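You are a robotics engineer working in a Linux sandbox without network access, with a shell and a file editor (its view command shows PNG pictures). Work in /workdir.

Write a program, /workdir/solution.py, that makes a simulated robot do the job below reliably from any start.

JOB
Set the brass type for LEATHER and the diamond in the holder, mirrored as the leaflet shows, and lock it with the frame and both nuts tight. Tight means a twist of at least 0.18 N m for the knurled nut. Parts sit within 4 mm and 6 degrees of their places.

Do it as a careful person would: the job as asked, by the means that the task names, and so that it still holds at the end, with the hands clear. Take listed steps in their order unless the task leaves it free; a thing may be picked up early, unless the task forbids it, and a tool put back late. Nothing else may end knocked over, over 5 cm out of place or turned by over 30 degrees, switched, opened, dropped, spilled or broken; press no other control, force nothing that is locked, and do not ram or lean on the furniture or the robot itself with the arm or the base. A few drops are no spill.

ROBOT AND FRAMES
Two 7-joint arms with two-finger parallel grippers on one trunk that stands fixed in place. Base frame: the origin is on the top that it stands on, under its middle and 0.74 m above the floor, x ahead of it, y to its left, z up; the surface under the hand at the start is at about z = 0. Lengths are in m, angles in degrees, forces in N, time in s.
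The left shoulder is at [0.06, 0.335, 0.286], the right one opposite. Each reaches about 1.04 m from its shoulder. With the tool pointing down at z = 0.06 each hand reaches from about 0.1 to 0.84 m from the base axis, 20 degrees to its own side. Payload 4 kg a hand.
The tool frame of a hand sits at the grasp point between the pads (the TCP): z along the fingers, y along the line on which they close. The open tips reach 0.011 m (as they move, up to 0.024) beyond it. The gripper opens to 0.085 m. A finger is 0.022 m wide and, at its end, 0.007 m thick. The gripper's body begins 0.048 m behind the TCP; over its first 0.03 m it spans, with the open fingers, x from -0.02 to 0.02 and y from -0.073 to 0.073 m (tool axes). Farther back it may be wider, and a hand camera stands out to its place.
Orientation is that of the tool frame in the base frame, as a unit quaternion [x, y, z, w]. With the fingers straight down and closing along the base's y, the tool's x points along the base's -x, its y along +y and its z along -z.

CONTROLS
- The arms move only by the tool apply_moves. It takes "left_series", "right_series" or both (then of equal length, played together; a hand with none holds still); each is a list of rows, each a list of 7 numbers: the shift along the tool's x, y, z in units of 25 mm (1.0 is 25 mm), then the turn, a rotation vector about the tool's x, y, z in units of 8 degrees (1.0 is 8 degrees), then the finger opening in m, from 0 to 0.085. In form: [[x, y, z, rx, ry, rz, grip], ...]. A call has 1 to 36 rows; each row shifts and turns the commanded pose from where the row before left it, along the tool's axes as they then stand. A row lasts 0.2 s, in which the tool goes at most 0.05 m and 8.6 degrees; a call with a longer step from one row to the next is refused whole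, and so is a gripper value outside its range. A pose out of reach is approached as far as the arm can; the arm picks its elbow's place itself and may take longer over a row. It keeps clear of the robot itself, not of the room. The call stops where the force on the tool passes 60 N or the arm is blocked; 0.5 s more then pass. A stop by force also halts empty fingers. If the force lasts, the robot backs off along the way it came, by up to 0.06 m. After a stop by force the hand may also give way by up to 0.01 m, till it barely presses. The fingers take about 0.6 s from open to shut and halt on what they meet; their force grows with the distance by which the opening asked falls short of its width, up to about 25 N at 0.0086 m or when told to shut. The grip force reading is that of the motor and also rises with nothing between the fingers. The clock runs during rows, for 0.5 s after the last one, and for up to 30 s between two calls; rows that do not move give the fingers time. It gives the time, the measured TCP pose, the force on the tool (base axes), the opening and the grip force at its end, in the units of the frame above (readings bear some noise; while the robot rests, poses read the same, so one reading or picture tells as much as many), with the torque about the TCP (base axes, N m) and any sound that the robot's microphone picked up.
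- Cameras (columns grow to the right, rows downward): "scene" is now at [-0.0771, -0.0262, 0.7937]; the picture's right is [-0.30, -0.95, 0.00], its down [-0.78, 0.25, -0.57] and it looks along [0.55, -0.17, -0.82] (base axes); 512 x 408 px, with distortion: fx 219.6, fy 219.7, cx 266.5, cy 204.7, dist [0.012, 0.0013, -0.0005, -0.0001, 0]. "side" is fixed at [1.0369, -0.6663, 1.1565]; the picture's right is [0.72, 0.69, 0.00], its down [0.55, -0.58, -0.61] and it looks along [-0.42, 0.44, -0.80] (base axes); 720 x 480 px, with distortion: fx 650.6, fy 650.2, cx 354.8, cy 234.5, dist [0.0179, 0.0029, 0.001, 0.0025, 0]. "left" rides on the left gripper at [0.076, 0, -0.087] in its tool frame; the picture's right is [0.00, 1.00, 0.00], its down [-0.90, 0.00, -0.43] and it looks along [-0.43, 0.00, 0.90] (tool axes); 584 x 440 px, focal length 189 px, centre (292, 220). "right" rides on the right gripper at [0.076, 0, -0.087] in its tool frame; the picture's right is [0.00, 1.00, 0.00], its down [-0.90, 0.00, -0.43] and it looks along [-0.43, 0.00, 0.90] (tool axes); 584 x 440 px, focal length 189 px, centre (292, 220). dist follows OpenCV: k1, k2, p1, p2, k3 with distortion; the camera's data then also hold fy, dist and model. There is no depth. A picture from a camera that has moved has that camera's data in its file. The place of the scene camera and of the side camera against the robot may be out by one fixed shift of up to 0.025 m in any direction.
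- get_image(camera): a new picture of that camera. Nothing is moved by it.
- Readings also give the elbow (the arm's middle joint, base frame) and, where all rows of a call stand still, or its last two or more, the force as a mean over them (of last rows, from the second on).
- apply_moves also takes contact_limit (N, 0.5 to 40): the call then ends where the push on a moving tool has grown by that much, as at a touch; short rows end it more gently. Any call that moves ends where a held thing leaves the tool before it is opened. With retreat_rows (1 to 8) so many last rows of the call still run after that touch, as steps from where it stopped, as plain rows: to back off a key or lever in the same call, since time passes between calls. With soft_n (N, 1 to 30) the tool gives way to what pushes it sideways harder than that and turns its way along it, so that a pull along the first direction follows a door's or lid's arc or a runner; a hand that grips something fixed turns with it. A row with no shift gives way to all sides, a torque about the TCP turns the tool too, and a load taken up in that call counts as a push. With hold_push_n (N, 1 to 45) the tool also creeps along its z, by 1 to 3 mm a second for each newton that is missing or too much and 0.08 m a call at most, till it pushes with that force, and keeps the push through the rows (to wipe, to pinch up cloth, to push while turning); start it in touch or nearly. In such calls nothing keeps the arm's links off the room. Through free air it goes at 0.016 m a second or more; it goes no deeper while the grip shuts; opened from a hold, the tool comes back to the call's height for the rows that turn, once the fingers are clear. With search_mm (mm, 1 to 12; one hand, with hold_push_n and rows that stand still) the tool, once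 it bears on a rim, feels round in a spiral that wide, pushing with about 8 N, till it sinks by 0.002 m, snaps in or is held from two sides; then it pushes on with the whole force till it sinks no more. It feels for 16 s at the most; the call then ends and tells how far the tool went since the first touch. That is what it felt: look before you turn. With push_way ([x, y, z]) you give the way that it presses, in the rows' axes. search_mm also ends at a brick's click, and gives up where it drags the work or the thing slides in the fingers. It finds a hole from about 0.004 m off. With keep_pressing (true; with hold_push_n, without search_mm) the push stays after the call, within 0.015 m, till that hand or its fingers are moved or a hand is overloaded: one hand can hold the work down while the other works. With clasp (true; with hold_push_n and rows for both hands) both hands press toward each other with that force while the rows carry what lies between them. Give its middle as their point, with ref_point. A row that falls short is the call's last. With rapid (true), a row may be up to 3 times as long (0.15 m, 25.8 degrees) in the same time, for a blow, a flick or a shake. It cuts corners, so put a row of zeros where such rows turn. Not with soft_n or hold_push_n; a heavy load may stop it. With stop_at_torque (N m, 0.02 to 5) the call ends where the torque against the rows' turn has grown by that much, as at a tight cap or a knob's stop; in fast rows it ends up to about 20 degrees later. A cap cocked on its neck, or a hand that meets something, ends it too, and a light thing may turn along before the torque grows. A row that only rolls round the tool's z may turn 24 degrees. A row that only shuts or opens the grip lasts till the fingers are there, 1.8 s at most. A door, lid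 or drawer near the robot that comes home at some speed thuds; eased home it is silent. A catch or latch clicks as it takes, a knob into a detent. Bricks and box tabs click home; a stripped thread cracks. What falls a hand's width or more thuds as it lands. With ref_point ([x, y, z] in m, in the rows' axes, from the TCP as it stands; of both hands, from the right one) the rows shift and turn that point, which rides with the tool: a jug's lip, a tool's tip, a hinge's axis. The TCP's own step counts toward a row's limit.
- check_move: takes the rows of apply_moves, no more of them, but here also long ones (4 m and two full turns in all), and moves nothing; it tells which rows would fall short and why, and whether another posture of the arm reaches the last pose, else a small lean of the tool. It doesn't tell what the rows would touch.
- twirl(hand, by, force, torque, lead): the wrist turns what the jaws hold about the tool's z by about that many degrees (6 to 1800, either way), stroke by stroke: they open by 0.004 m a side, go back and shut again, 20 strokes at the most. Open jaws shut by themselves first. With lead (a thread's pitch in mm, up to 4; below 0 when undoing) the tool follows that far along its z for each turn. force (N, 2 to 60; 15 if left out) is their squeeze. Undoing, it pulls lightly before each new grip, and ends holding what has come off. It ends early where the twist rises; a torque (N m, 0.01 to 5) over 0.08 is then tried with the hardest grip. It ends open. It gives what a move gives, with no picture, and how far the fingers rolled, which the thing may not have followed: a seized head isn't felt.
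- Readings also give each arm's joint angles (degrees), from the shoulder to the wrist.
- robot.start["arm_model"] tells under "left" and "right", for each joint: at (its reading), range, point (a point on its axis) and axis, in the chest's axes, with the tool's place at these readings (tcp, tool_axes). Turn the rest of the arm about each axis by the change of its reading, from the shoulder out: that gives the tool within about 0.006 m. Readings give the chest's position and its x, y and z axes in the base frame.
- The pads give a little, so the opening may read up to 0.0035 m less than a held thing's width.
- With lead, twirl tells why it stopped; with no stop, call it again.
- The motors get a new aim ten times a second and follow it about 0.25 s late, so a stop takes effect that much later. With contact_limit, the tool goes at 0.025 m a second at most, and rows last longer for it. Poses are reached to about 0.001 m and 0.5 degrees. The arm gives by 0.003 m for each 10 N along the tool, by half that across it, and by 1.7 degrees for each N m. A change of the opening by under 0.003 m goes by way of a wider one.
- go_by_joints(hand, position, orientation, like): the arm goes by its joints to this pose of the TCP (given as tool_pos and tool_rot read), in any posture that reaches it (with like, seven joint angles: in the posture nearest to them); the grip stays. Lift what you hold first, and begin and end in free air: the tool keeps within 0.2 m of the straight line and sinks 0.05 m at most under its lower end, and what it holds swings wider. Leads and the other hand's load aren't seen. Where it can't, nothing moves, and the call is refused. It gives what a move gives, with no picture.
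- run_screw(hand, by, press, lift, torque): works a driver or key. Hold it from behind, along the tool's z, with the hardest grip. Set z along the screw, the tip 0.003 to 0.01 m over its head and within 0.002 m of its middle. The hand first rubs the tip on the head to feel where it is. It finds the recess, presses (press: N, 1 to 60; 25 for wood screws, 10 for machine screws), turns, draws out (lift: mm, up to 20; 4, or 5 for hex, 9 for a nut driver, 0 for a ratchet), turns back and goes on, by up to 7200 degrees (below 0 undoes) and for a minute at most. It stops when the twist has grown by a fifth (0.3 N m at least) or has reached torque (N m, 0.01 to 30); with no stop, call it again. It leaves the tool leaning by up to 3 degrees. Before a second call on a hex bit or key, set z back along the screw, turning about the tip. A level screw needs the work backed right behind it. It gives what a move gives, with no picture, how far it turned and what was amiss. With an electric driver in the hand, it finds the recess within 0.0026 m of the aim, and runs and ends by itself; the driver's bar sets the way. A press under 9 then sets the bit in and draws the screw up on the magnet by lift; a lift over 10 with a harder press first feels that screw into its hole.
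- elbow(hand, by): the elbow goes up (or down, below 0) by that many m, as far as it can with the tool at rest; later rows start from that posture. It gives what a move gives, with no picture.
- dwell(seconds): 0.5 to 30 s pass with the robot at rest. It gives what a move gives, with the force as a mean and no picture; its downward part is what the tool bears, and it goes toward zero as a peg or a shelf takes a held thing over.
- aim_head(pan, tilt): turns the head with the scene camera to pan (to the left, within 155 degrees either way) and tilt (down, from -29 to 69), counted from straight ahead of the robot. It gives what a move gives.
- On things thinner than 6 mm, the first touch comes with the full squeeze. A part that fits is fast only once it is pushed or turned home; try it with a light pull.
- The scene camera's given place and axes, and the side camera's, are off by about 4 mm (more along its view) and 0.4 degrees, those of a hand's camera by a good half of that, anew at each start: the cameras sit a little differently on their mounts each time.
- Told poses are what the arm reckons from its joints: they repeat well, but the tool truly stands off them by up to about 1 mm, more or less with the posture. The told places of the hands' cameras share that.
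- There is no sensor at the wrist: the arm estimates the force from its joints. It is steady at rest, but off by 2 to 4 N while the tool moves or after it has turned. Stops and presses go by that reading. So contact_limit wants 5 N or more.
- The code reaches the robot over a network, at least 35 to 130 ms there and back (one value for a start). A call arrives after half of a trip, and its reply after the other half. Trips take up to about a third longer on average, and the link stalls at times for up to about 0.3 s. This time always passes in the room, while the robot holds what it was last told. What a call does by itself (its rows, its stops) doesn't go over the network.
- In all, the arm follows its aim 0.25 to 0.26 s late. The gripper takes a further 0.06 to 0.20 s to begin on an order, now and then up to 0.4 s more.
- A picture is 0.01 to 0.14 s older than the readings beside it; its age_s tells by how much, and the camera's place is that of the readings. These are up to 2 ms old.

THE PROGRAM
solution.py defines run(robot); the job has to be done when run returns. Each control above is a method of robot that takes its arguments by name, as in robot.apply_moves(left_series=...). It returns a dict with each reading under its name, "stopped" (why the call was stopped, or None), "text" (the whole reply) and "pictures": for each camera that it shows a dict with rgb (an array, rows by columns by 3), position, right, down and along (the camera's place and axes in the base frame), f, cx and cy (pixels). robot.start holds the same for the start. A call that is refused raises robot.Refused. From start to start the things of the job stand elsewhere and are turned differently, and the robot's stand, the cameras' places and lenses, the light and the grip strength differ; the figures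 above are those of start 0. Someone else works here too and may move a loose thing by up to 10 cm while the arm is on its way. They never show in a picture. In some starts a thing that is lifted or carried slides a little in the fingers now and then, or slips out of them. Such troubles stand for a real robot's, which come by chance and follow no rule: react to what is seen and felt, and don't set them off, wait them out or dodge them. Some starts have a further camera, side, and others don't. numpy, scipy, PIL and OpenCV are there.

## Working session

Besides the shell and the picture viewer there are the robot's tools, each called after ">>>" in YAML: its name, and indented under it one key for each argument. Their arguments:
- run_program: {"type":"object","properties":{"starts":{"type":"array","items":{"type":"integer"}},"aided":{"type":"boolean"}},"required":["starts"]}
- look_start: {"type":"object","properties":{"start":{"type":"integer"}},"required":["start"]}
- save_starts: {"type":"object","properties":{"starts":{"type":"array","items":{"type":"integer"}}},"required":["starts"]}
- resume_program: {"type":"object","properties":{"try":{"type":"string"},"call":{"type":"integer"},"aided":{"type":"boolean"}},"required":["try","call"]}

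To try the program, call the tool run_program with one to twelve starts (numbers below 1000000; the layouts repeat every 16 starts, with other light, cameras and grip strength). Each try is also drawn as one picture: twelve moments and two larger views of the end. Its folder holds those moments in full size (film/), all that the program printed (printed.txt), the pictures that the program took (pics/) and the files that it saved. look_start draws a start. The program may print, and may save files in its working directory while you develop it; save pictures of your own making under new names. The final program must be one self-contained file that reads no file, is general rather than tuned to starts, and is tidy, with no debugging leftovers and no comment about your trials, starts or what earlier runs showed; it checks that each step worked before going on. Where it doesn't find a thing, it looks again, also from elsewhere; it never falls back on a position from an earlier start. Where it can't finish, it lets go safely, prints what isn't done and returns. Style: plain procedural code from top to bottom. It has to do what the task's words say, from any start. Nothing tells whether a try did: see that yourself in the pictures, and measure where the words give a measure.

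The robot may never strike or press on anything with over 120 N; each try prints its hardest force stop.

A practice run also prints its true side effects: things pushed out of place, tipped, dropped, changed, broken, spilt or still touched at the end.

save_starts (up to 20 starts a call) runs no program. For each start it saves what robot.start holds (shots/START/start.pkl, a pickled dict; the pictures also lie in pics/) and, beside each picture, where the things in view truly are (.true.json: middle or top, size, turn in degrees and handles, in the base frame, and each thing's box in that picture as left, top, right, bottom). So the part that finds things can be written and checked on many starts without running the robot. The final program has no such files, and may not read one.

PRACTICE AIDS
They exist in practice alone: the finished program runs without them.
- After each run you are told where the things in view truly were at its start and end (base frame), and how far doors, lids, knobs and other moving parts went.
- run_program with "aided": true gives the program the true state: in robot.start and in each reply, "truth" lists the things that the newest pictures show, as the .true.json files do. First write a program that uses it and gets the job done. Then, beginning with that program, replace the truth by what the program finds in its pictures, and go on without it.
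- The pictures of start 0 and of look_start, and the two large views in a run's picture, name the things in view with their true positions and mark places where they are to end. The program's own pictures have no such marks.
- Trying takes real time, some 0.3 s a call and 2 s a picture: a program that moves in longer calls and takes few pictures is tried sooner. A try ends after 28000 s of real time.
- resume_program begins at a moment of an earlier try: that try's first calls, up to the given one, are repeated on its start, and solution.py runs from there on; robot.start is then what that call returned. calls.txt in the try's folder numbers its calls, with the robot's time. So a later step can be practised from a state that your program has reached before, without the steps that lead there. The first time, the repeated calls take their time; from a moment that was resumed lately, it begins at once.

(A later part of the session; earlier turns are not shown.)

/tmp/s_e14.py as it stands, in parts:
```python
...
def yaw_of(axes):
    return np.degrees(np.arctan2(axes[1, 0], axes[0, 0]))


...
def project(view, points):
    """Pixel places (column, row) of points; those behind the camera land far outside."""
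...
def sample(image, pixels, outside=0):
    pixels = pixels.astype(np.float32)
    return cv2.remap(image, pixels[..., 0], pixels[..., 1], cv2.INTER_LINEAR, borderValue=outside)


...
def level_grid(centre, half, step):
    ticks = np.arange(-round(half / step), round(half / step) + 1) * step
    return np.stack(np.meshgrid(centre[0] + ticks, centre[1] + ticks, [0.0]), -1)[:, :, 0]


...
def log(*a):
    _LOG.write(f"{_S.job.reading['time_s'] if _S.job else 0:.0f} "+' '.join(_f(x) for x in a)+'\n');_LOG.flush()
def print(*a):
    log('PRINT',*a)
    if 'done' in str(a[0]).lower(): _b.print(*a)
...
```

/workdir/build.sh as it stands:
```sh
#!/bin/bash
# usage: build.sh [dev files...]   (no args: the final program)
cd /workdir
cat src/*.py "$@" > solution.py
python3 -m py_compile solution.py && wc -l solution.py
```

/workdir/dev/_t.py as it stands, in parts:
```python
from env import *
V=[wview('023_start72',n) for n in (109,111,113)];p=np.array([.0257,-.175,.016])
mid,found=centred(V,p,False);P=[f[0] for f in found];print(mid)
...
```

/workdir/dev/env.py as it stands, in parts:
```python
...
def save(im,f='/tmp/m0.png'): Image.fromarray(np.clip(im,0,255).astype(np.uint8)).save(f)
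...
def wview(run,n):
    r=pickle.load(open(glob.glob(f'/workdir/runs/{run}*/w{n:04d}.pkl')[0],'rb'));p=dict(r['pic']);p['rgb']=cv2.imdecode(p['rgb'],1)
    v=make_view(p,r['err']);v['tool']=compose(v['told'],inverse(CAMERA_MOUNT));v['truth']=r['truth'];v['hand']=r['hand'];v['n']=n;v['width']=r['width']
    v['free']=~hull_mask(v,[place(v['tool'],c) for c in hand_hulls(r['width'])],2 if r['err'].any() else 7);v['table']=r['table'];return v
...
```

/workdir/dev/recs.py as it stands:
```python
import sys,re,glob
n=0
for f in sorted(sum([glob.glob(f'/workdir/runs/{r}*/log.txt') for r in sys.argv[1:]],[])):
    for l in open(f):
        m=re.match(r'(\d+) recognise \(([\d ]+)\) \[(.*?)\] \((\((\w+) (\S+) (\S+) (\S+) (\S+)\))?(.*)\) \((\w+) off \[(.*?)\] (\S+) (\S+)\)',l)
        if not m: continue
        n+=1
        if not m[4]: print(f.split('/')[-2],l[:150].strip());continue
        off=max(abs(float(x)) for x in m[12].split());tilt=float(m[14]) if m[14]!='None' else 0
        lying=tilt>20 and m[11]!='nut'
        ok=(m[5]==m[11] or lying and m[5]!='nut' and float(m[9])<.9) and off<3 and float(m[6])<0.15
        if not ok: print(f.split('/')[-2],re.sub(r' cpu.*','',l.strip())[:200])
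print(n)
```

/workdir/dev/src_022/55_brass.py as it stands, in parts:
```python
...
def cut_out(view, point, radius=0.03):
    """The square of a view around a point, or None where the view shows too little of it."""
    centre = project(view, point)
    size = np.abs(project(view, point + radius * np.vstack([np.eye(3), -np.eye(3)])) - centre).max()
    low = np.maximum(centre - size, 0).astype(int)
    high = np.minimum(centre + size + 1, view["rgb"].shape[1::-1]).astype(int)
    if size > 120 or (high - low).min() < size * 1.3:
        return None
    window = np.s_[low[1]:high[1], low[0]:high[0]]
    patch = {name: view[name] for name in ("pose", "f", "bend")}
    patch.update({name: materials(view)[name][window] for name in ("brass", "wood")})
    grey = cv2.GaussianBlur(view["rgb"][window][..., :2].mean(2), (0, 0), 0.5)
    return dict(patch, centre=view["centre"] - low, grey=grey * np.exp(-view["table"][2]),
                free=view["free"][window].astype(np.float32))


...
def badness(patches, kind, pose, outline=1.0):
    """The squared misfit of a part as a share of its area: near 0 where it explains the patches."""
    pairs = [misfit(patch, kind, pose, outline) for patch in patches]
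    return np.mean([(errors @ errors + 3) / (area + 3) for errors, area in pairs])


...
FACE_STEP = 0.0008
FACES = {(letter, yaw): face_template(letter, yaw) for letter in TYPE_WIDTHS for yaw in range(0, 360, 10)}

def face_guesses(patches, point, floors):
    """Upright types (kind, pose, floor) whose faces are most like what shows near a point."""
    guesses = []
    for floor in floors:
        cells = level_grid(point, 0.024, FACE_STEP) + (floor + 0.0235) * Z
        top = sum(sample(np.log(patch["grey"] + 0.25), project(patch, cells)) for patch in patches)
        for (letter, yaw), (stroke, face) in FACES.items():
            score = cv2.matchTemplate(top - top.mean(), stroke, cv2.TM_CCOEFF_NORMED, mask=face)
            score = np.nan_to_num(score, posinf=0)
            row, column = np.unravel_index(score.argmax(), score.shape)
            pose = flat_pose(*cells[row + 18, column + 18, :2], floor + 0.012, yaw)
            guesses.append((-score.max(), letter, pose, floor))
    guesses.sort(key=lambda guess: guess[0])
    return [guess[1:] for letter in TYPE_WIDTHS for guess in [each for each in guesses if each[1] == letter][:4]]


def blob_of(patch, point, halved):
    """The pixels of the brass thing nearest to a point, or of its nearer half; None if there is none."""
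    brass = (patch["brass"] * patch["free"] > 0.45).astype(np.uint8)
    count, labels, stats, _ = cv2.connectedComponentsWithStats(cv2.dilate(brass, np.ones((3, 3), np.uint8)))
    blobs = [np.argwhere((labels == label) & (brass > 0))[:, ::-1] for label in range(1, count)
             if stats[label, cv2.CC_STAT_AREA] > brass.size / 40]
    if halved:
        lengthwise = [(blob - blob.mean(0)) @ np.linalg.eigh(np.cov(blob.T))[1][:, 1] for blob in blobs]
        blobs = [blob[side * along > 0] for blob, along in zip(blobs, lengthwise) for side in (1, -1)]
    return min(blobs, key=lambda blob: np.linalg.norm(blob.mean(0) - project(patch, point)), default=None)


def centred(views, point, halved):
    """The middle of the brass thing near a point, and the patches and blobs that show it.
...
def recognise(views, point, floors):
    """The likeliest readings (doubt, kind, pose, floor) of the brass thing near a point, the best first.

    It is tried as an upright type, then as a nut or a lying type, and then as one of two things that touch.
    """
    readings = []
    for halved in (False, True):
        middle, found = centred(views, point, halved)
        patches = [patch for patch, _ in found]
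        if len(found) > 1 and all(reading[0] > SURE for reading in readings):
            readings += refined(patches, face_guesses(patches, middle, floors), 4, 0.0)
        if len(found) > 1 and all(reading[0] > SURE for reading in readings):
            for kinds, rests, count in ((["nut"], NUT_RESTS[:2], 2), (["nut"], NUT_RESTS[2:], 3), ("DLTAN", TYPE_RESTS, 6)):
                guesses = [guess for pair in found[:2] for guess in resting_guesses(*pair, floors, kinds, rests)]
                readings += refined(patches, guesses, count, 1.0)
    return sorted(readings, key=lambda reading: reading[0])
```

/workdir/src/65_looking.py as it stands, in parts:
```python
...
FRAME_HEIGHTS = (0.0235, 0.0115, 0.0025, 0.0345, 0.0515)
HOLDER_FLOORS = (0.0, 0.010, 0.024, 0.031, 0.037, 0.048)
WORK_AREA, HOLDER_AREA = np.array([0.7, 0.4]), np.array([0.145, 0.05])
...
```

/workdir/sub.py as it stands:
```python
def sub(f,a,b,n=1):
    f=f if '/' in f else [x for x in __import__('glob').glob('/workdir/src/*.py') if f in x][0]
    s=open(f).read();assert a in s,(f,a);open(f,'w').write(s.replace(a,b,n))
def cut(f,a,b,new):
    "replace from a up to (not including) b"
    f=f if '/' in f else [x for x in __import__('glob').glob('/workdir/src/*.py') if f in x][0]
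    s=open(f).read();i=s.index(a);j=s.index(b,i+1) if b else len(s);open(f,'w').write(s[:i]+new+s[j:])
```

```bash
cd /workdir; ./py <<E
import inspect
src=open('/workdir/src/55_brass.py').read();fg=src[src.index('def face_guesses'):src.index('def blob_of')]
exec(fg.replace('0.024, FACE','0.030, FACE').replace('-score.max(), letter, pose, floor','-score.max(), letter, pose, floor').replace('guess[1:] for','guess for'))
V=[wview('023_start72',n) for n in (109,111,113)];p=np.array([.0257,-.175,.016])
mid,found=centred(V,p,False);P=[f[0] for f in found]
G=face_guesses(P,mid,(0,.009))
for g in sorted(G,key=lambda g:g[0])[:12]: print(round(-g[0],2),g[1],g[2][0],round(yaw_of(g[2][1])),g[3],badness(P,*g[1:3],0.),badness(P,*g[1:3],.5))
for g in G[:4]: print(round(-g[0],2),g[1],g[2][0],round(yaw_of(g[2][1])),g[3],badness(P,*g[1:3],0.),badness(P,*g[1:3],.5))
cells=level_grid(mid,.03,FACE_STEP)+.0235*Z
tops=[sample(np.log(x['grey']+.25),project(x,cells)) for x in P];tops.append(sum(tops)/3);tops.append(FACES['L',40][0]*FACES['L',40][1])
save(np.hstack([cv2.resize((t-t.min())/np.ptp(t)*255,(300,300),interpolation=cv2.INTER_NEAREST)[::-1] for t in tops]))
E
```

```text
0.83 L [ 0.042 -0.175  0.021] -140 0.009 0.1539895 0.16130821
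0.83 L [ 0.05  -0.191  0.012] -40 0 0.16605909 0.2067755
0.82 L [ 0.034 -0.175  0.012] -130 0 0.111403845 0.14184795
0.82 L [ 0.034 -0.175  0.012] -140 0 0.11842883 0.14228813
0.8 F [ 0.042 -0.195  0.012] -130 0 0.13868625 0.17223091
0.79 F [ 0.042 -0.195  0.012] -120 0 0.13422967 0.17148888
0.78 F [ 0.048 -0.197  0.021] -130 0.009 0.17660946 0.18992694
0.77 F [ 0.049 -0.196  0.021] -120 0.009 0.16626878 0.18599717
0.7 T [ 0.029 -0.176  0.012] 40 0 0.08949357 0.101499714
0.68 T [ 0.036 -0.175  0.021] 40 0.009 0.16958459 0.13942397
0.67 N [ 0.039 -0.179  0.021] 100 0.009 0.1561663 0.13929254
0.67 N [ 0.039 -0.179  0.021] -80 0.009 0.1561663 0.13929254
0.83 L [ 0.042 -0.175  0.021] -140 0.009 0.1539895 0.16130821
0.83 L [ 0.05  -0.191  0.012] -40 0 0.16605909 0.2067755
0.82 L [ 0.034 -0.175  0.012] -130 0 0.111403845 0.14184795
0.82 L [ 0.034 -0.175  0.012] -140 0 0.11842883 0.14228813
```

View /tmp/m0.png

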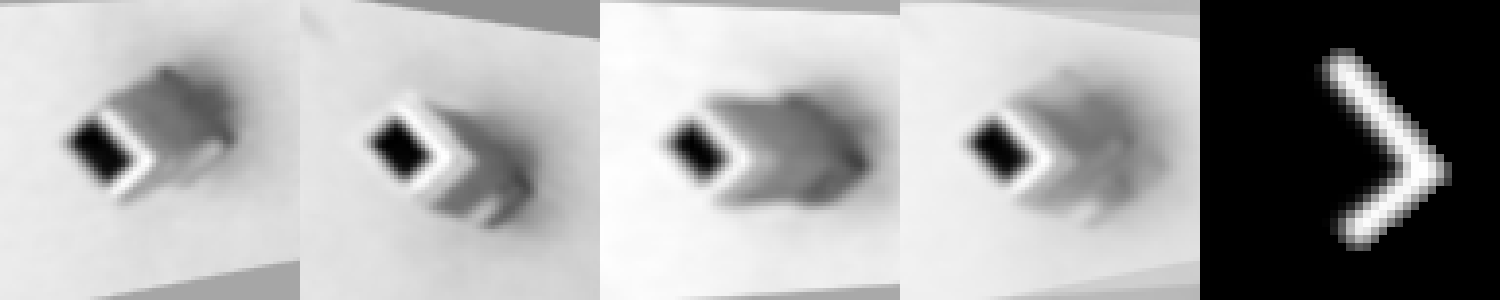

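```bash
cd /workdir; python3 - <<'E'
from sub import *
sub('55_br','''for name in ("brass", "wood")})''','''for name in ("brass", "wood", "table")})''')
sub('55_br','''        cells = level_grid(point, 0.024, FACE_STEP) + (floor + 0.0235) * Z
''','''        cells = level_grid(point, 0.027, FACE_STEP) + (floor + 0.0235) * Z
        table = sum(sample(patch["table"], project(patch, cells)) for patch in patches) / len(patches)
''')
sub('55_br','''            score = np.nan_to_num(score, posinf=0)
''','''            score = np.nan_to_num(score, posinf=0) - 2 * cv2.matchTemplate(table, face / face.sum(), cv2.TM_CCORR)
''')
sub('65_look','HOLDER_FLOORS = (0.0, 0.010, 0.024, 0.031, 0.037, 0.048)','HOLDER_FLOORS = (0.0, 0.010, 0.024, 0.031, 0.037, 0.043, 0.048)')
E
cd dev; time OMP_NUM_THREADS=1 python3 t_rec.py 023 022 2>&1 | cut -c1-220
```

```text
up 298 [0.033 0.083 0.111 0.137 0.159] cpu 1.3912255133892624
nut 114 [0.02  0.056 0.081 0.098 0.11 ] cpu 1.854967152096492
lying 29 [0.056 0.077 0.097 0.106 0.108] cpu 1.9552142911379309
none 65 [0.466 9.    9.    9.    9.   ] cpu 0.23870595204615194
real	6m0.285s
user	11m45.886s
sys	0m7.935s
```

```bash
cd /workdir; python3 dev/recs.py 023 | grep -v "16\] ()" | cut -c1-210
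```

```text
023_start65 213 recognise (114 116 118) [363 -91.3 36] () (H off [-16.4 -14.7 -24] -73 0) cpu 0.033
023_start66 555 recognise (336 338 340) [438 -42.6 36] ((D 0.188 0.024 175 1) (D 0.188 0.024 -5 1) (D 0.188 0.024 175 1)) (D off [-0.3 0.9 0] 175 0)
023_start67 204 recognise (111 113 115) [107 81 16] ((T 0.159 0.009 65 1) (T 0.161 0.009 66 1) (T 0.232 0.009 -115 1)) (T off [0.6 -1.1 0] 65 0)
023_start68 619 recognise (371 373 375) [476 -46.9 36] ((E 0.17 0.024 0 1) (E 0.173 0.024 0 1) (D 0.336 0 -101 -0.2)) (E off [-1.2 -1 0] 0 0)
023_start68 728 recognise (435 437 439) [820 94.1 16] ((H 0.532 0 58 1) (H 0.532 0 -122 1) (L 0.571 0 -87 1)) (nut off [-32.7 -214 9] -18 0)
023_start68 736 recognise (441 443 445) [854 70.8 16] ((L 0.559 0 -80 1) (R 0.564 0 -83 1) (F 0.578 0 -151 1)) (nut off [-51.6 -175 9] -18 0)
023_start68 825 recognise (496 498 500) [785 -49.5 16] ((F 0.558 0 26 1) (L 0.561 0 -90 1) (F 0.562 0 -159 1)) (nut off [47.9 -85.2 9] -18 0)
023_start68 840 recognise (508 510 512) [837 83.3 16] ((F 0.576 0 23 1) (F 0.577 0 23 1) (H 0.581 0 56 1)) (nut off [-27.5 -203 9] -18 0)
023_start68 937 recognise (569 571 573) [833 85.2 16] ((F 0.573 0 24 1) (F 0.575 0 -154 1) (F 0.582 0 27 1)) (nut off [-32.6 -200 9] -18 0)
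023_start69 121 recognise (58 60 62) [364 -22.4 36] ((L 0.163 0 -30 0) (D 0.164 0 149 0) (D 0.164 0 -31 0)) (L off [-0.2 -0.7 0.5] 130 90)
023_start69 803 recognise (504 506 508) [456 -31.8 36] ((R 0.154 0.024 -1 1) (F 0.247 0.024 -1 1) (nut 0.351 0.024 -20 -1)) (R off [-1 -0.6 0] 0 0)
023_start69 920 recognise (585 587 589) [389 -29 36] ((nut 0.139 0.048 61 0.4) (nut 0.141 0.048 35 0.4) (nut 0.157 0.048 -61 0)) (nut off [2.3 -1.7 -5.1] -57 0)
023_start71 915 recognise (595 597 599) [388 -30 36] ((nut 0.137 0.048 26 0.4) (nut 0.139 0.048 53 0) (nut 0.148 0.048 49 0.4)) (nut off [1.4 -2.9 -5.1] -71 0)
023_start71 947 recognise (617 619 621) [399 -33.3 36] ((nut 0.132 0.048 -36 0.4) (nut 0.136 0.048 1 0) (nut 0.144 0.048 -119 0)) (nut off [-1.9 -2.5 -6.1] -81 0)
023_start71 995 recognise (646 648 650) [390 -34.3 36] ((nut 0.131 0.048 26 0.4) (nut 0.133 0.048 45 0.4) (nut 0.158 0.048 -60 0)) (nut off [1.3 -2.8 -6.1] -81 0)
023_start71 1041 recognise (675 677 679) [388 -38.2 14.2] ((nut 0.202 0.037 10 0) (nut 0.203 0.037 111 0) (nut 0.208 0.037 11 1)) (nut off [0.6 -0.9 5.2] -40 0)
023_start71 1054 recognise (681 683 685) [422 -19.6 36] () (D off [16.8 -22.4 0] -1 0) cpu 0.0357
023_start71 1079 recognise (697 699 701) [399 -32.6 36] ((nut 0.137 0.048 -35 0.4) (nut 0.144 0.048 0 0) (nut 0.148 0.048 -119 0)) (nut off [-1.8 -2.9 -5.1] -40 0)
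023_start72 213 recognise (109 111 113) [25.7 -175 16] ((nut 0.199 0 5 -1) (nut 0.204 0 -21 -1) (D 0.209 0 -1 0)) (L off [2.2 0.1 0.5] 43 0)
023_start72 361 recognise (207 209 211) [27.6 -178 16] ((nut 0.194 0 3 -1) (nut 0.198 0 -19 -1) (D 0.209 0 0 0)) (L off [2.4 0.2 0.5] 43 0)
023_start72 532 recognise (316 318 320) [32.7 -173 16] ((nut 0.194 0 2 -1) (nut 0.198 0 3 -1) (D 0.214 0 175 0)) (L off [2.4 0.2 0.5] 43 0)
023_start72 688 recognise (421 423 425) [32 -174 16] ((nut 0.193 0 -22 -1) (nut 0.193 0 -25 -1) (nut 0.196 0 -15 -1)) (L off [2.6 0.1 0.5] 43 0)
249
```

```bash
cd /workdir; ./build.sh; wc -l src/* solution.py
```

```text
1681 solution.py
    81 src/10_head.py
   109 src/20_model.py
    34 src/25_hand.py
   125 src/30_pictures.py
   174 src/40_arms.py
    85 src/45_moves.py
   115 src/50_edges.py
   187 src/55_brass.py
    30 src/60_room.py
   201 src/65_looking.py
   201 src/70_grasps.py
   197 src/80_handling.py
   142 src/90_main.py
  1681 solution.py
  3362 total
```

```bash
cd /workdir; cat src/10_head* src/20_model* src/25_hand* src/30_pictures*
```

```text
"""Set a mirrored line of brass type in its holder and lock it with the frame and two nuts.

Lengths are in metres and angles in degrees. A pose is a pair (position, rotation matrix).
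"""
import itertools
from types import SimpleNamespace

import cv2
import numpy as np
from scipy.ndimage import map_coordinates
from scipy.optimize import least_squares
from scipy.spatial.transform import Rotation

cv2.setNumThreads(1)

X, Y, Z = np.eye(3)
HANDS = ("left", "right")
OTHER = {"left": "right", "right": "left"}
ON_THE_LEVEL, ANY_WAY = (0, 1, 5), (0, 1, 2, 3, 4, 5)


# ---------------------------------------------------------------- geometry

def turn(axis, degrees):
    """Rotation matrices about one axis, for one angle or for an array of angles."""
    angle = np.radians(np.asarray(degrees, float))[..., None, None]
    cross = np.cross(np.eye(3), axis)
    return np.eye(3) + np.sin(angle) * cross + (1 - np.cos(angle)) * (cross @ cross)


def unit(vector):
    return vector / (np.linalg.norm(vector, axis=-1, keepdims=True) + 1e-12)


def place(pose, points):
    """Points given in the frame of a pose, in the frame that the pose is given in."""
    return np.asarray(points, float) @ pose[1].T + pose[0]


def local(pose, points):
    return (np.asarray(points, float) - pose[0]) @ pose[1]


def compose(outer, inner):
    return place(outer, inner[0]), outer[1] @ inner[1]


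def inverse(pose):
    return -pose[0] @ pose[1], pose[1].T


def shifted(pose, shift):
    return pose[0] + shift, pose[1]


def changed(pose, freedoms, values):
    """A pose shifted (mm) and turned (degrees) in those of its own six freedoms that are named."""
    change = np.zeros(6)
    change[list(freedoms)] = values
    return compose(pose, (change[:3] / 1000, Rotation.from_rotvec(change[3:], degrees=True).as_matrix()))


def flat_pose(x, y, z, yaw):
    return np.array([x, y, z], float), turn(Z, yaw)


def angle_between(first, second):
    return np.degrees(Rotation.from_matrix(first.T @ second).magnitude())


def corners(xs, ys, zs):
    return np.array(list(itertools.product(xs, ys, zs)), float)


def tool_down(yaw, lean=0):
    """The tool pointing down, its camera toward yaw; a lean above 0 lifts the camera's side."""
    return turn(Z, yaw) @ turn(Y, -lean) @ turn(X, 180)


def yaw_of(axes):
    return np.degrees(np.arctan2(axes[1, 0], axes[0, 0]))


# ---------------------------------------------------------------- the things of the job

# The frame of a loose part is at its middle; a type's letter faces +z and stands toward +y.
LINE = "LEATHERD"
TYPE_WIDTHS = {"L": 0.015, "E": 0.016, "A": 0.020, "T": 0.017, "H": 0.019, "R": 0.021, "D": 0.013,
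               "F": 0.014, "N": 0.022}
NAMES = {**{letter: "letter " + letter for letter in TYPE_WIDTHS}, "D": "diamond", "frame": "frame", "nut": "nut"}
FOOT_DEPTH, BODY_DEPTH = 0.025, 0.019
SLOT_END, STUDS, BOARD_TOP = 0.0703, (-0.1055, 0.1055), 0.009
# The mirrored letters, and the diamond D, as lines through points of a square from -1 to 1.
STROKES = {"L": [[(1, 1), (1, -1), (-1, -1)]],
           "E": [[(-1, 1), (1, 1), (1, -1), (-1, -1)], [(1, 0), (-0.5, 0)]],
           "A": [[(-1, -1), (0, 1), (1, -1)], [(-0.55, -0.36), (0.55, -0.36)]],
           "T": [[(-1, 1), (1, 1)], [(0, 1), (0, -1)]],
           "H": [[(-1, -1), (-1, 1)], [(1, -1), (1, 1)], [(-1, 0), (1, 0)]],
           "R": [[(1, -1), (1, 1), (-0.3, 1), (-0.9, 0.62), (-0.88, 0.25), (-0.3, 0), (1, 0)],
                 [(0, 0), (-0.97, -1)]],
           "D": [[(0, 0.8), (0.95, 0), (0, -0.8), (-0.95, 0), (0, 0.8)]],
           "F": [[(-1, 1), (1, 1), (1, -1)], [(1, 0), (-0.5, 0)]],
           "N": [[(1, -1), (1, 1), (-1, -1), (-1, 1)]]}
# Paints say: belongs to the part, belongs to its face, is bright there. A nut's face is the hole with its rim.
BRASS, PLATE, LETTER = (255, 0, 0), (255, 255, 0), (255, 255, 255)


def type_shapes(letter):
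    """A type as convex shapes in drawing order: (corners, paint, side along z from which it shows)."""
    half = TYPE_WIDTHS[letter] / 2
    shapes = [(corners((-half, half), (-FOOT_DEPTH / 2, FOOT_DEPTH / 2), (-0.012, -0.0052)), BRASS, 0),
              (corners((-half, half), (-BODY_DEPTH / 2, BODY_DEPTH / 2), (-0.012, 0.0108)), BRASS, 0),
              (corners((0.0008 - half, half - 0.0008), (-0.0087, 0.0087), [0.011]), PLATE, 1)]
    for stroke in STROKES[letter]:
        for start, end in itertools.pairwise(np.array(stroke) * [half - 0.003, 0.0065]):
            way = turn(Z, np.degrees(np.arctan2(*(end - start)[::-1])))
            bar = corners((-0.0011, np.linalg.norm(end - start) + 0.0011), (-0.0013, 0.0013), (0.011, 0.012))
            shapes.append((place((np.append(start, 0), way), bar), LETTER, 1))
    return shapes


def disc(radius, *heights):
    return np.vstack([turn(Z, np.arange(0, 360, 20)) @ (radius, 0, height) for height in heights])


SHAPES = {letter: type_shapes(letter) for letter in TYPE_WIDTHS}
SHAPES["nut"] = [(disc(0.013, -0.0005, 0.0115), BRASS, 0), (disc(0.0085, -0.0115, 0.0), BRASS, 0),
                 *[(disc(radius, side * 0.0115), paint, side) for side in (1, -1)
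                   for radius, paint in ((0.0065, LETTER), (0.0031, PLATE))]]
OUTLINES = {kind: np.vstack([shapes[0][0], shapes[1][0]]) for kind, shapes in SHAPES.items()}
OUTLINES["frame"] = corners((-0.122, 0.122), (-0.022, 0.022), (-0.0025, 0.0025))
# The ways in which a type lies, and those in which a nut comes to rest.
TYPE_RESTS = [turn(Y, 90), turn(Y, -90), turn(X, 100), turn(X, -100), turn(X, 180)]
NUT_RESTS = [np.eye(3), turn(X, 180), turn(X, 90), turn(X, 68)]


def line_seats():
    """Each type with its pose in the holder's frame: the line runs toward -x."""
    widths = np.array([TYPE_WIDTHS[letter] for letter in LINE])
    middles = SLOT_END - np.cumsum(widths + 0.0003) + widths / 2
    middles[[0, -1]] += -0.001, 0.0006
    return [(letter, flat_pose(x, 0, 0.036, 0)) for letter, x in zip(LINE, middles)]


# The parts in the order of setting, and the least turn after which a part is as before.
SEATS = line_seats() + [("frame", flat_pose(0, 0, 0.0345, 0))] + [("nut", flat_pose(x, 0, 0.048, 0)) for x in STUDS]
PERIODS = {**dict.fromkeys(TYPE_WIDTHS, 360), "H": 180, "N": 180, "D": 180, "frame": 180, "nut": 1}


def aligned(kind, pose, axes):
    """Of the poses that are all the same to a part, the one that is turned least from some axes."""
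    return changed(pose, [5], -PERIODS[kind] * round(yaw_of(axes.T @ pose[1]) / PERIODS[kind]))


def sits_in(kind, pose, seat):
    return np.linalg.norm(pose[0] - seat[0]) < 0.0035 and angle_between(aligned(kind, pose, seat[1])[1], seat[1]) < 5


def rim(half_length, half_width, height, wall, side=1):
    """Points on the upper edge of a block (side 1) or of a recess (side -1): place, way the wall faces, its height."""
    along = np.linspace(-half_length + 0.004, half_length - 0.004, int(half_length / 0.004))
    across = np.linspace(-half_width + 0.003, half_width - 0.003, 7)
    return np.array([(x, sign * half_width, height, 0, sign * side, 0, wall) for sign in (1, -1) for x in along]
                    + [(sign * half_length, y, height, sign * side, 0, 0, wall) for sign in (1, -1) for y in across])


HOLDER_EDGES = np.vstack([rim(0.125, 0.024, 0.031, 0.007), rim(SLOT_END, 0.0134, 0.031, 0.007, -1),
                          rim(0.135, 0.040, 0.010, 0.010)[:-14]])
FRAME_EDGES = np.vstack([rim(0.122, 0.022, 0.0025, 0.005), rim(0.0708, 0.0107, 0.0025, 0.005, -1)])
FRAME_RIMS = np.array([rim(0.122, 0.022, height, 0)[:, :3] for height in (0.0025, -0.0025)])

# Patterns by which the larger things are found: layers of (material, height, rectangles).
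# The frame may lie at any height, so its layers have none.
HOLDER_PATTERN = [
    ("pale", 0.031, [(-0.122, 0.122, -0.021, 0.021)]),
    ("brown", 0.010, [(-0.13, 0.13, 0.028, 0.039), (-0.13, 0.13, -0.039, -0.028)]),
    ("table", 0.0, [(-0.14, 0.14, 0.046, 0.07), (-0.14, 0.14, -0.07, -0.046)]),
    ("table", 0.0, [(0.141, 0.16, 0.018, 0.04), (0.141, 0.16, -0.04, -0.018),
                    (-0.16, -0.141, 0.018, 0.04), (-0.16, -0.141, -0.04, -0.018)])]
LEAFLET_PATTERN = [
    ("table", 0.0, [(-0.21, 0.21, -0.03, -0.004)]),
    ("pale", 0.010, [(-0.205, 0.205, 0.001, 0.010)]),
    ("dark", 0.040, [(0.085, 0.18, 0.015, 0.026), (-0.047, 0.047, 0.017, 0.028)]),
    ("pale", 0.075, [(-0.18, 0.19, 0.035, 0.042)])]
FRAME_PATTERN = [
    ("slate", [(-0.12, -0.08, -0.02, 0.02)]), ("slate", [(0.08, 0.12, -0.02, 0.02)]),
    ("slate", [(-0.08, 0.08, 0.012, 0.021), (-0.08, 0.08, -0.021, -0.012)]),
    ("not slate", [(-0.06, 0.06, -0.005, 0.005)]),
    ("not slate", [(-0.12, 0.12, 0.03, 0.045)]), ("not slate", [(-0.12, 0.12, -0.045, -0.03)]),
    ("not slate", [(0.126, 0.145, -0.02, 0.02), (-0.145, -0.126, -0.02, 0.02)])]


# ---------------------------------------------------------------- the hand

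CAMERA_MOUNT = np.array([0.0758, 0.0, -0.0871]), turn(Y, -25.48) @ turn(Z, 90)
WIDE_OPEN = 0.085


def tip_reach(opening):
    """How far the fingertips stand beyond the TCP; they swing forward as they shut."""
    return 0.024 - 0.94 * (0.057 - np.sqrt(0.057 ** 2 - (opening / 2 - 0.005) ** 2))


def hand_hulls(opening):
    """Convex point clouds, in the tool frame, that cover the fingers and their links."""
    tip, inner = tip_reach(opening), opening / 2
    pad = corners((-0.011, 0.011), (inner, inner + 0.007), [tip])
    root = corners((-0.012, 0.012), (inner, inner + 0.015), [tip - 0.037])
    knee = corners((-0.019, 0.019), (inner - 0.002, inner + 0.030), [tip - 0.047])
    body = corners((-0.02, 0.02), (0.0, 0.058 + 0.18 * opening), (-0.05, -0.075))
    half = [np.vstack([pad, root]), np.vstack([root, knee]), np.vstack([knee, body])]
    return half + [cloud * [1, -1, 1] for cloud in half]


def hand_balls(opening):
    """Balls (x, y, z, radius), in the tool frame, that stand for the hand among obstacles."""
    tip, inner = tip_reach(opening), opening / 2
    finger = [(x, inner + y * (0.007 + 0.2 * back), tip - back, 0)
              for x in (-0.011, 0, 0.011) for y in (0, 1) for back in (0, 0.009, 0.018, 0.028)]
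    finger += [(x, inner + 0.014, tip - 0.047, 0.015) for x in (-0.007, 0.007)]
    finger += [(0, 0.040 + 0.18 * opening, -0.06, 0.022), (0, 0.018, -0.068, 0.024)]
    body = [(0, 0, -0.11, 0.048), (-0.04, 0, -0.1, 0.032), (0.05, 0, -0.1, 0.025), (0.084, 0, -0.1, 0.024),
            (0.055, 0, -0.15, 0.04)]
    return np.vstack([finger, np.array(finger) * [1, -1, 1, 1], body])


# ---------------------------------------------------------------- pictures

def project(view, points):
    """Pixel places (column, row) of points; those behind the camera land far outside."""
    seen = local(view["pose"], points)
    depth = np.maximum(seen[..., 2], 1e-3)
    x, y = seen[..., 0] / depth, seen[..., 1] / depth
    bend = 1 + view["bend"] * np.minimum(x * x + y * y, 9)
    pixels = np.stack([x, y], -1) * (view["f"] * bend)[..., None] + view["centre"]
    return np.where(seen[..., 2:] > 1e-3, np.clip(pixels, -9000, 9000), -9000)


def on_plane(view, pixels, height):
    """The points at a given height that pixels of a hand camera look at."""
    slopes = (np.asarray(pixels) - view["centre"]) / view["f"]
    rays = np.concatenate([slopes, np.ones_like(slopes[..., :1])], -1) @ view["pose"][1].T
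    return view["pose"][0] + rays * (height - view["pose"][0][2]) / np.minimum(rays[..., 2:], -1e-3)


def sample(image, pixels, outside=0):
    pixels = pixels.astype(np.float32)
    return cv2.remap(image, pixels[..., 0], pixels[..., 1], cv2.INTER_LINEAR, borderValue=outside)


def hull_mask(view, clouds, grow):
    """The pixels that some of the convex point clouds cover, widened by grow pixels."""
    mask = np.zeros(view["rgb"].shape[:2], np.uint8)
    for cloud in clouds:
        pixels = project(view, cloud)
        if pixels.min() > -9000:
            cv2.fillConvexPoly(mask, cv2.convexHull(np.round(pixels).astype(np.int32)), 1)
    return cv2.dilate(mask, np.ones((2 * grow + 1, 2 * grow + 1), np.uint8)) > 0


def log_colours(rgb):
    """Redness, blueness and brightness, as logarithms."""
    level = np.log(np.asarray(rgb, np.float32) + 8)
    return np.stack([level[..., 0] - level[..., 1], level[..., 2] - level[..., 1], level[..., 1]], -1)


def make_view(picture, camera_error=np.zeros(6)):
    """A picture with its camera's pose, corrected for the error of its mount."""
    axes = Rotation.from_matrix(np.array([picture["right"], picture["down"], picture["along"]]).T)
    told = np.array(picture["position"], float), axes.as_matrix()
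    return {"rgb": picture["rgb"].astype(np.float32), "told": told, "pose": changed(told, ANY_WAY, camera_error),
            "f": picture["f"], "centre": np.array([picture["cx"], picture["cy"]]) - 0.5,
            "bend": picture.get("dist", [0])[0], "free": np.ones(picture["rgb"].shape[:2], bool)}


def table_colour(view, known=None):
    """The log colour of the pale green table top in a view, near a known one if that is given."""
    colours = log_colours(view["rgb"][::3, ::3][view["free"][::3, ::3]])
    green = -(colours[:, 0] + colours[:, 1]) / 2
    if known is None:
        likely = (green > 0.065) & (green < 0.2) & (np.abs(colours[:, 0]) < 0.13) & (colours[:, 2] > 4.5)
    else:
        likely = (np.abs(colours - known) < [0.04, 0.05, 0.7]).all(1)
    if likely.sum() < 500:
        return known if known is not None else log_colours([172, 170, 138])
    return np.median(colours[likely], 0)


def ramp(value, zero, one):
    return np.clip((value - zero) / (one - zero), 0, 1).astype(np.float32)


def materials(view):
    """For each material, how much each pixel looks like it (0 to 1)."""
    if "materials" in view:
        return view["materials"]
    red, blue, bright = np.moveaxis(log_colours(cv2.GaussianBlur(view["rgb"], (0, 0), 0.7)) - view["table"], -1, 0)
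    plain = ramp(np.abs(red), 0.10, 0.05) * ramp(bright, -0.9, -0.6)
    slate = ramp(bright, -0.15, -0.4) * ramp(blue - red, 0.15, 0.25)
    view["materials"] = {
        "table": plain * ramp(np.abs(blue), 0.08, 0.04),
        "pale": plain * ramp(blue, 0.04, 0.08),
        "dark": ramp(bright, -0.3, -0.75),
        "brown": ramp(bright, -0.3, -0.7) * ramp(red, 0.04, 0.12) * ramp(blue, -0.1, 0.0),
        "slate": slate,
        "not slate": 1 - slate,
        "wood": ramp(red, 0.08, 0.15) * ramp(blue, -0.03, -0.1) * ramp(blue, -0.5, -0.38),
        "brass": ramp(1 - np.exp(blue) - 0.8 * np.clip(red, 0, 0.21), 0.06, 0.32) * ramp(red, -0.12, -0.02)}
    return view["materials"]


def top_view(views, material, height, cells):
    """The mean look of a material over a level grid, and how many views show each cell."""
    total, count = 0, 0
    for view in views:
        pixels = project(view, cells + height * Z)
        shown = sample(view["free"].astype(np.float32), pixels)
        total, count = total + shown * sample(materials(view)[material], pixels), count + shown
    return total / np.maximum(count, 1e-3), count


def level_grid(centre, half, step):
    ticks = np.arange(-round(half / step), round(half / step) + 1) * step
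    return np.stack(np.meshgrid(centre[0] + ticks, centre[1] + ticks, [0.0]), -1)[:, :, 0]


def match_pattern(views, pattern, centre, half, step, yaws):
    """The best (score, x, y, yaw) for a pattern of level patches of materials near a centre.

    Each layer of the pattern is (material, height, rectangles); a rectangle is (x0, x1, y0, y1).
    """
    reach = max(np.abs(rectangles).max() for _, _, rectangles in pattern) * 1.15
    cells, window = level_grid(centre, half + reach, step), level_grid((0, 0), reach, step)
    rim = len(window) // 2
    layers = []
    for material, height, rectangles in pattern:
        look, count = top_view(views, material, height, cells)
        layers.append((np.where(count > 0.5, look, 0.3).astype(np.float32), rectangles))
    best = (-1.0, 0.0, 0.0, 0.0)
    for yaw in yaws:
        x, y, _ = np.moveaxis(window @ turn(Z, yaw), -1, 0)
        score = 1
        for look, rectangles in layers:
            kernel = sum(ramp(np.minimum(np.minimum(x - x0, x1 - x), np.minimum(y - y0, y1 - y)), -step / 2, step / 2)
                         for x0, x1, y0, y1 in rectangles)
            score = score * (cv2.matchTemplate(look, kernel / kernel.sum(), cv2.TM_CCORR) + 0.05)
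        row, column = np.unravel_index(score.argmax(), score.shape)
        best = max(best, (float(score.max()) ** (1 / len(layers)), *cells[row + rim, column + rim, :2], yaw))
    return best
```

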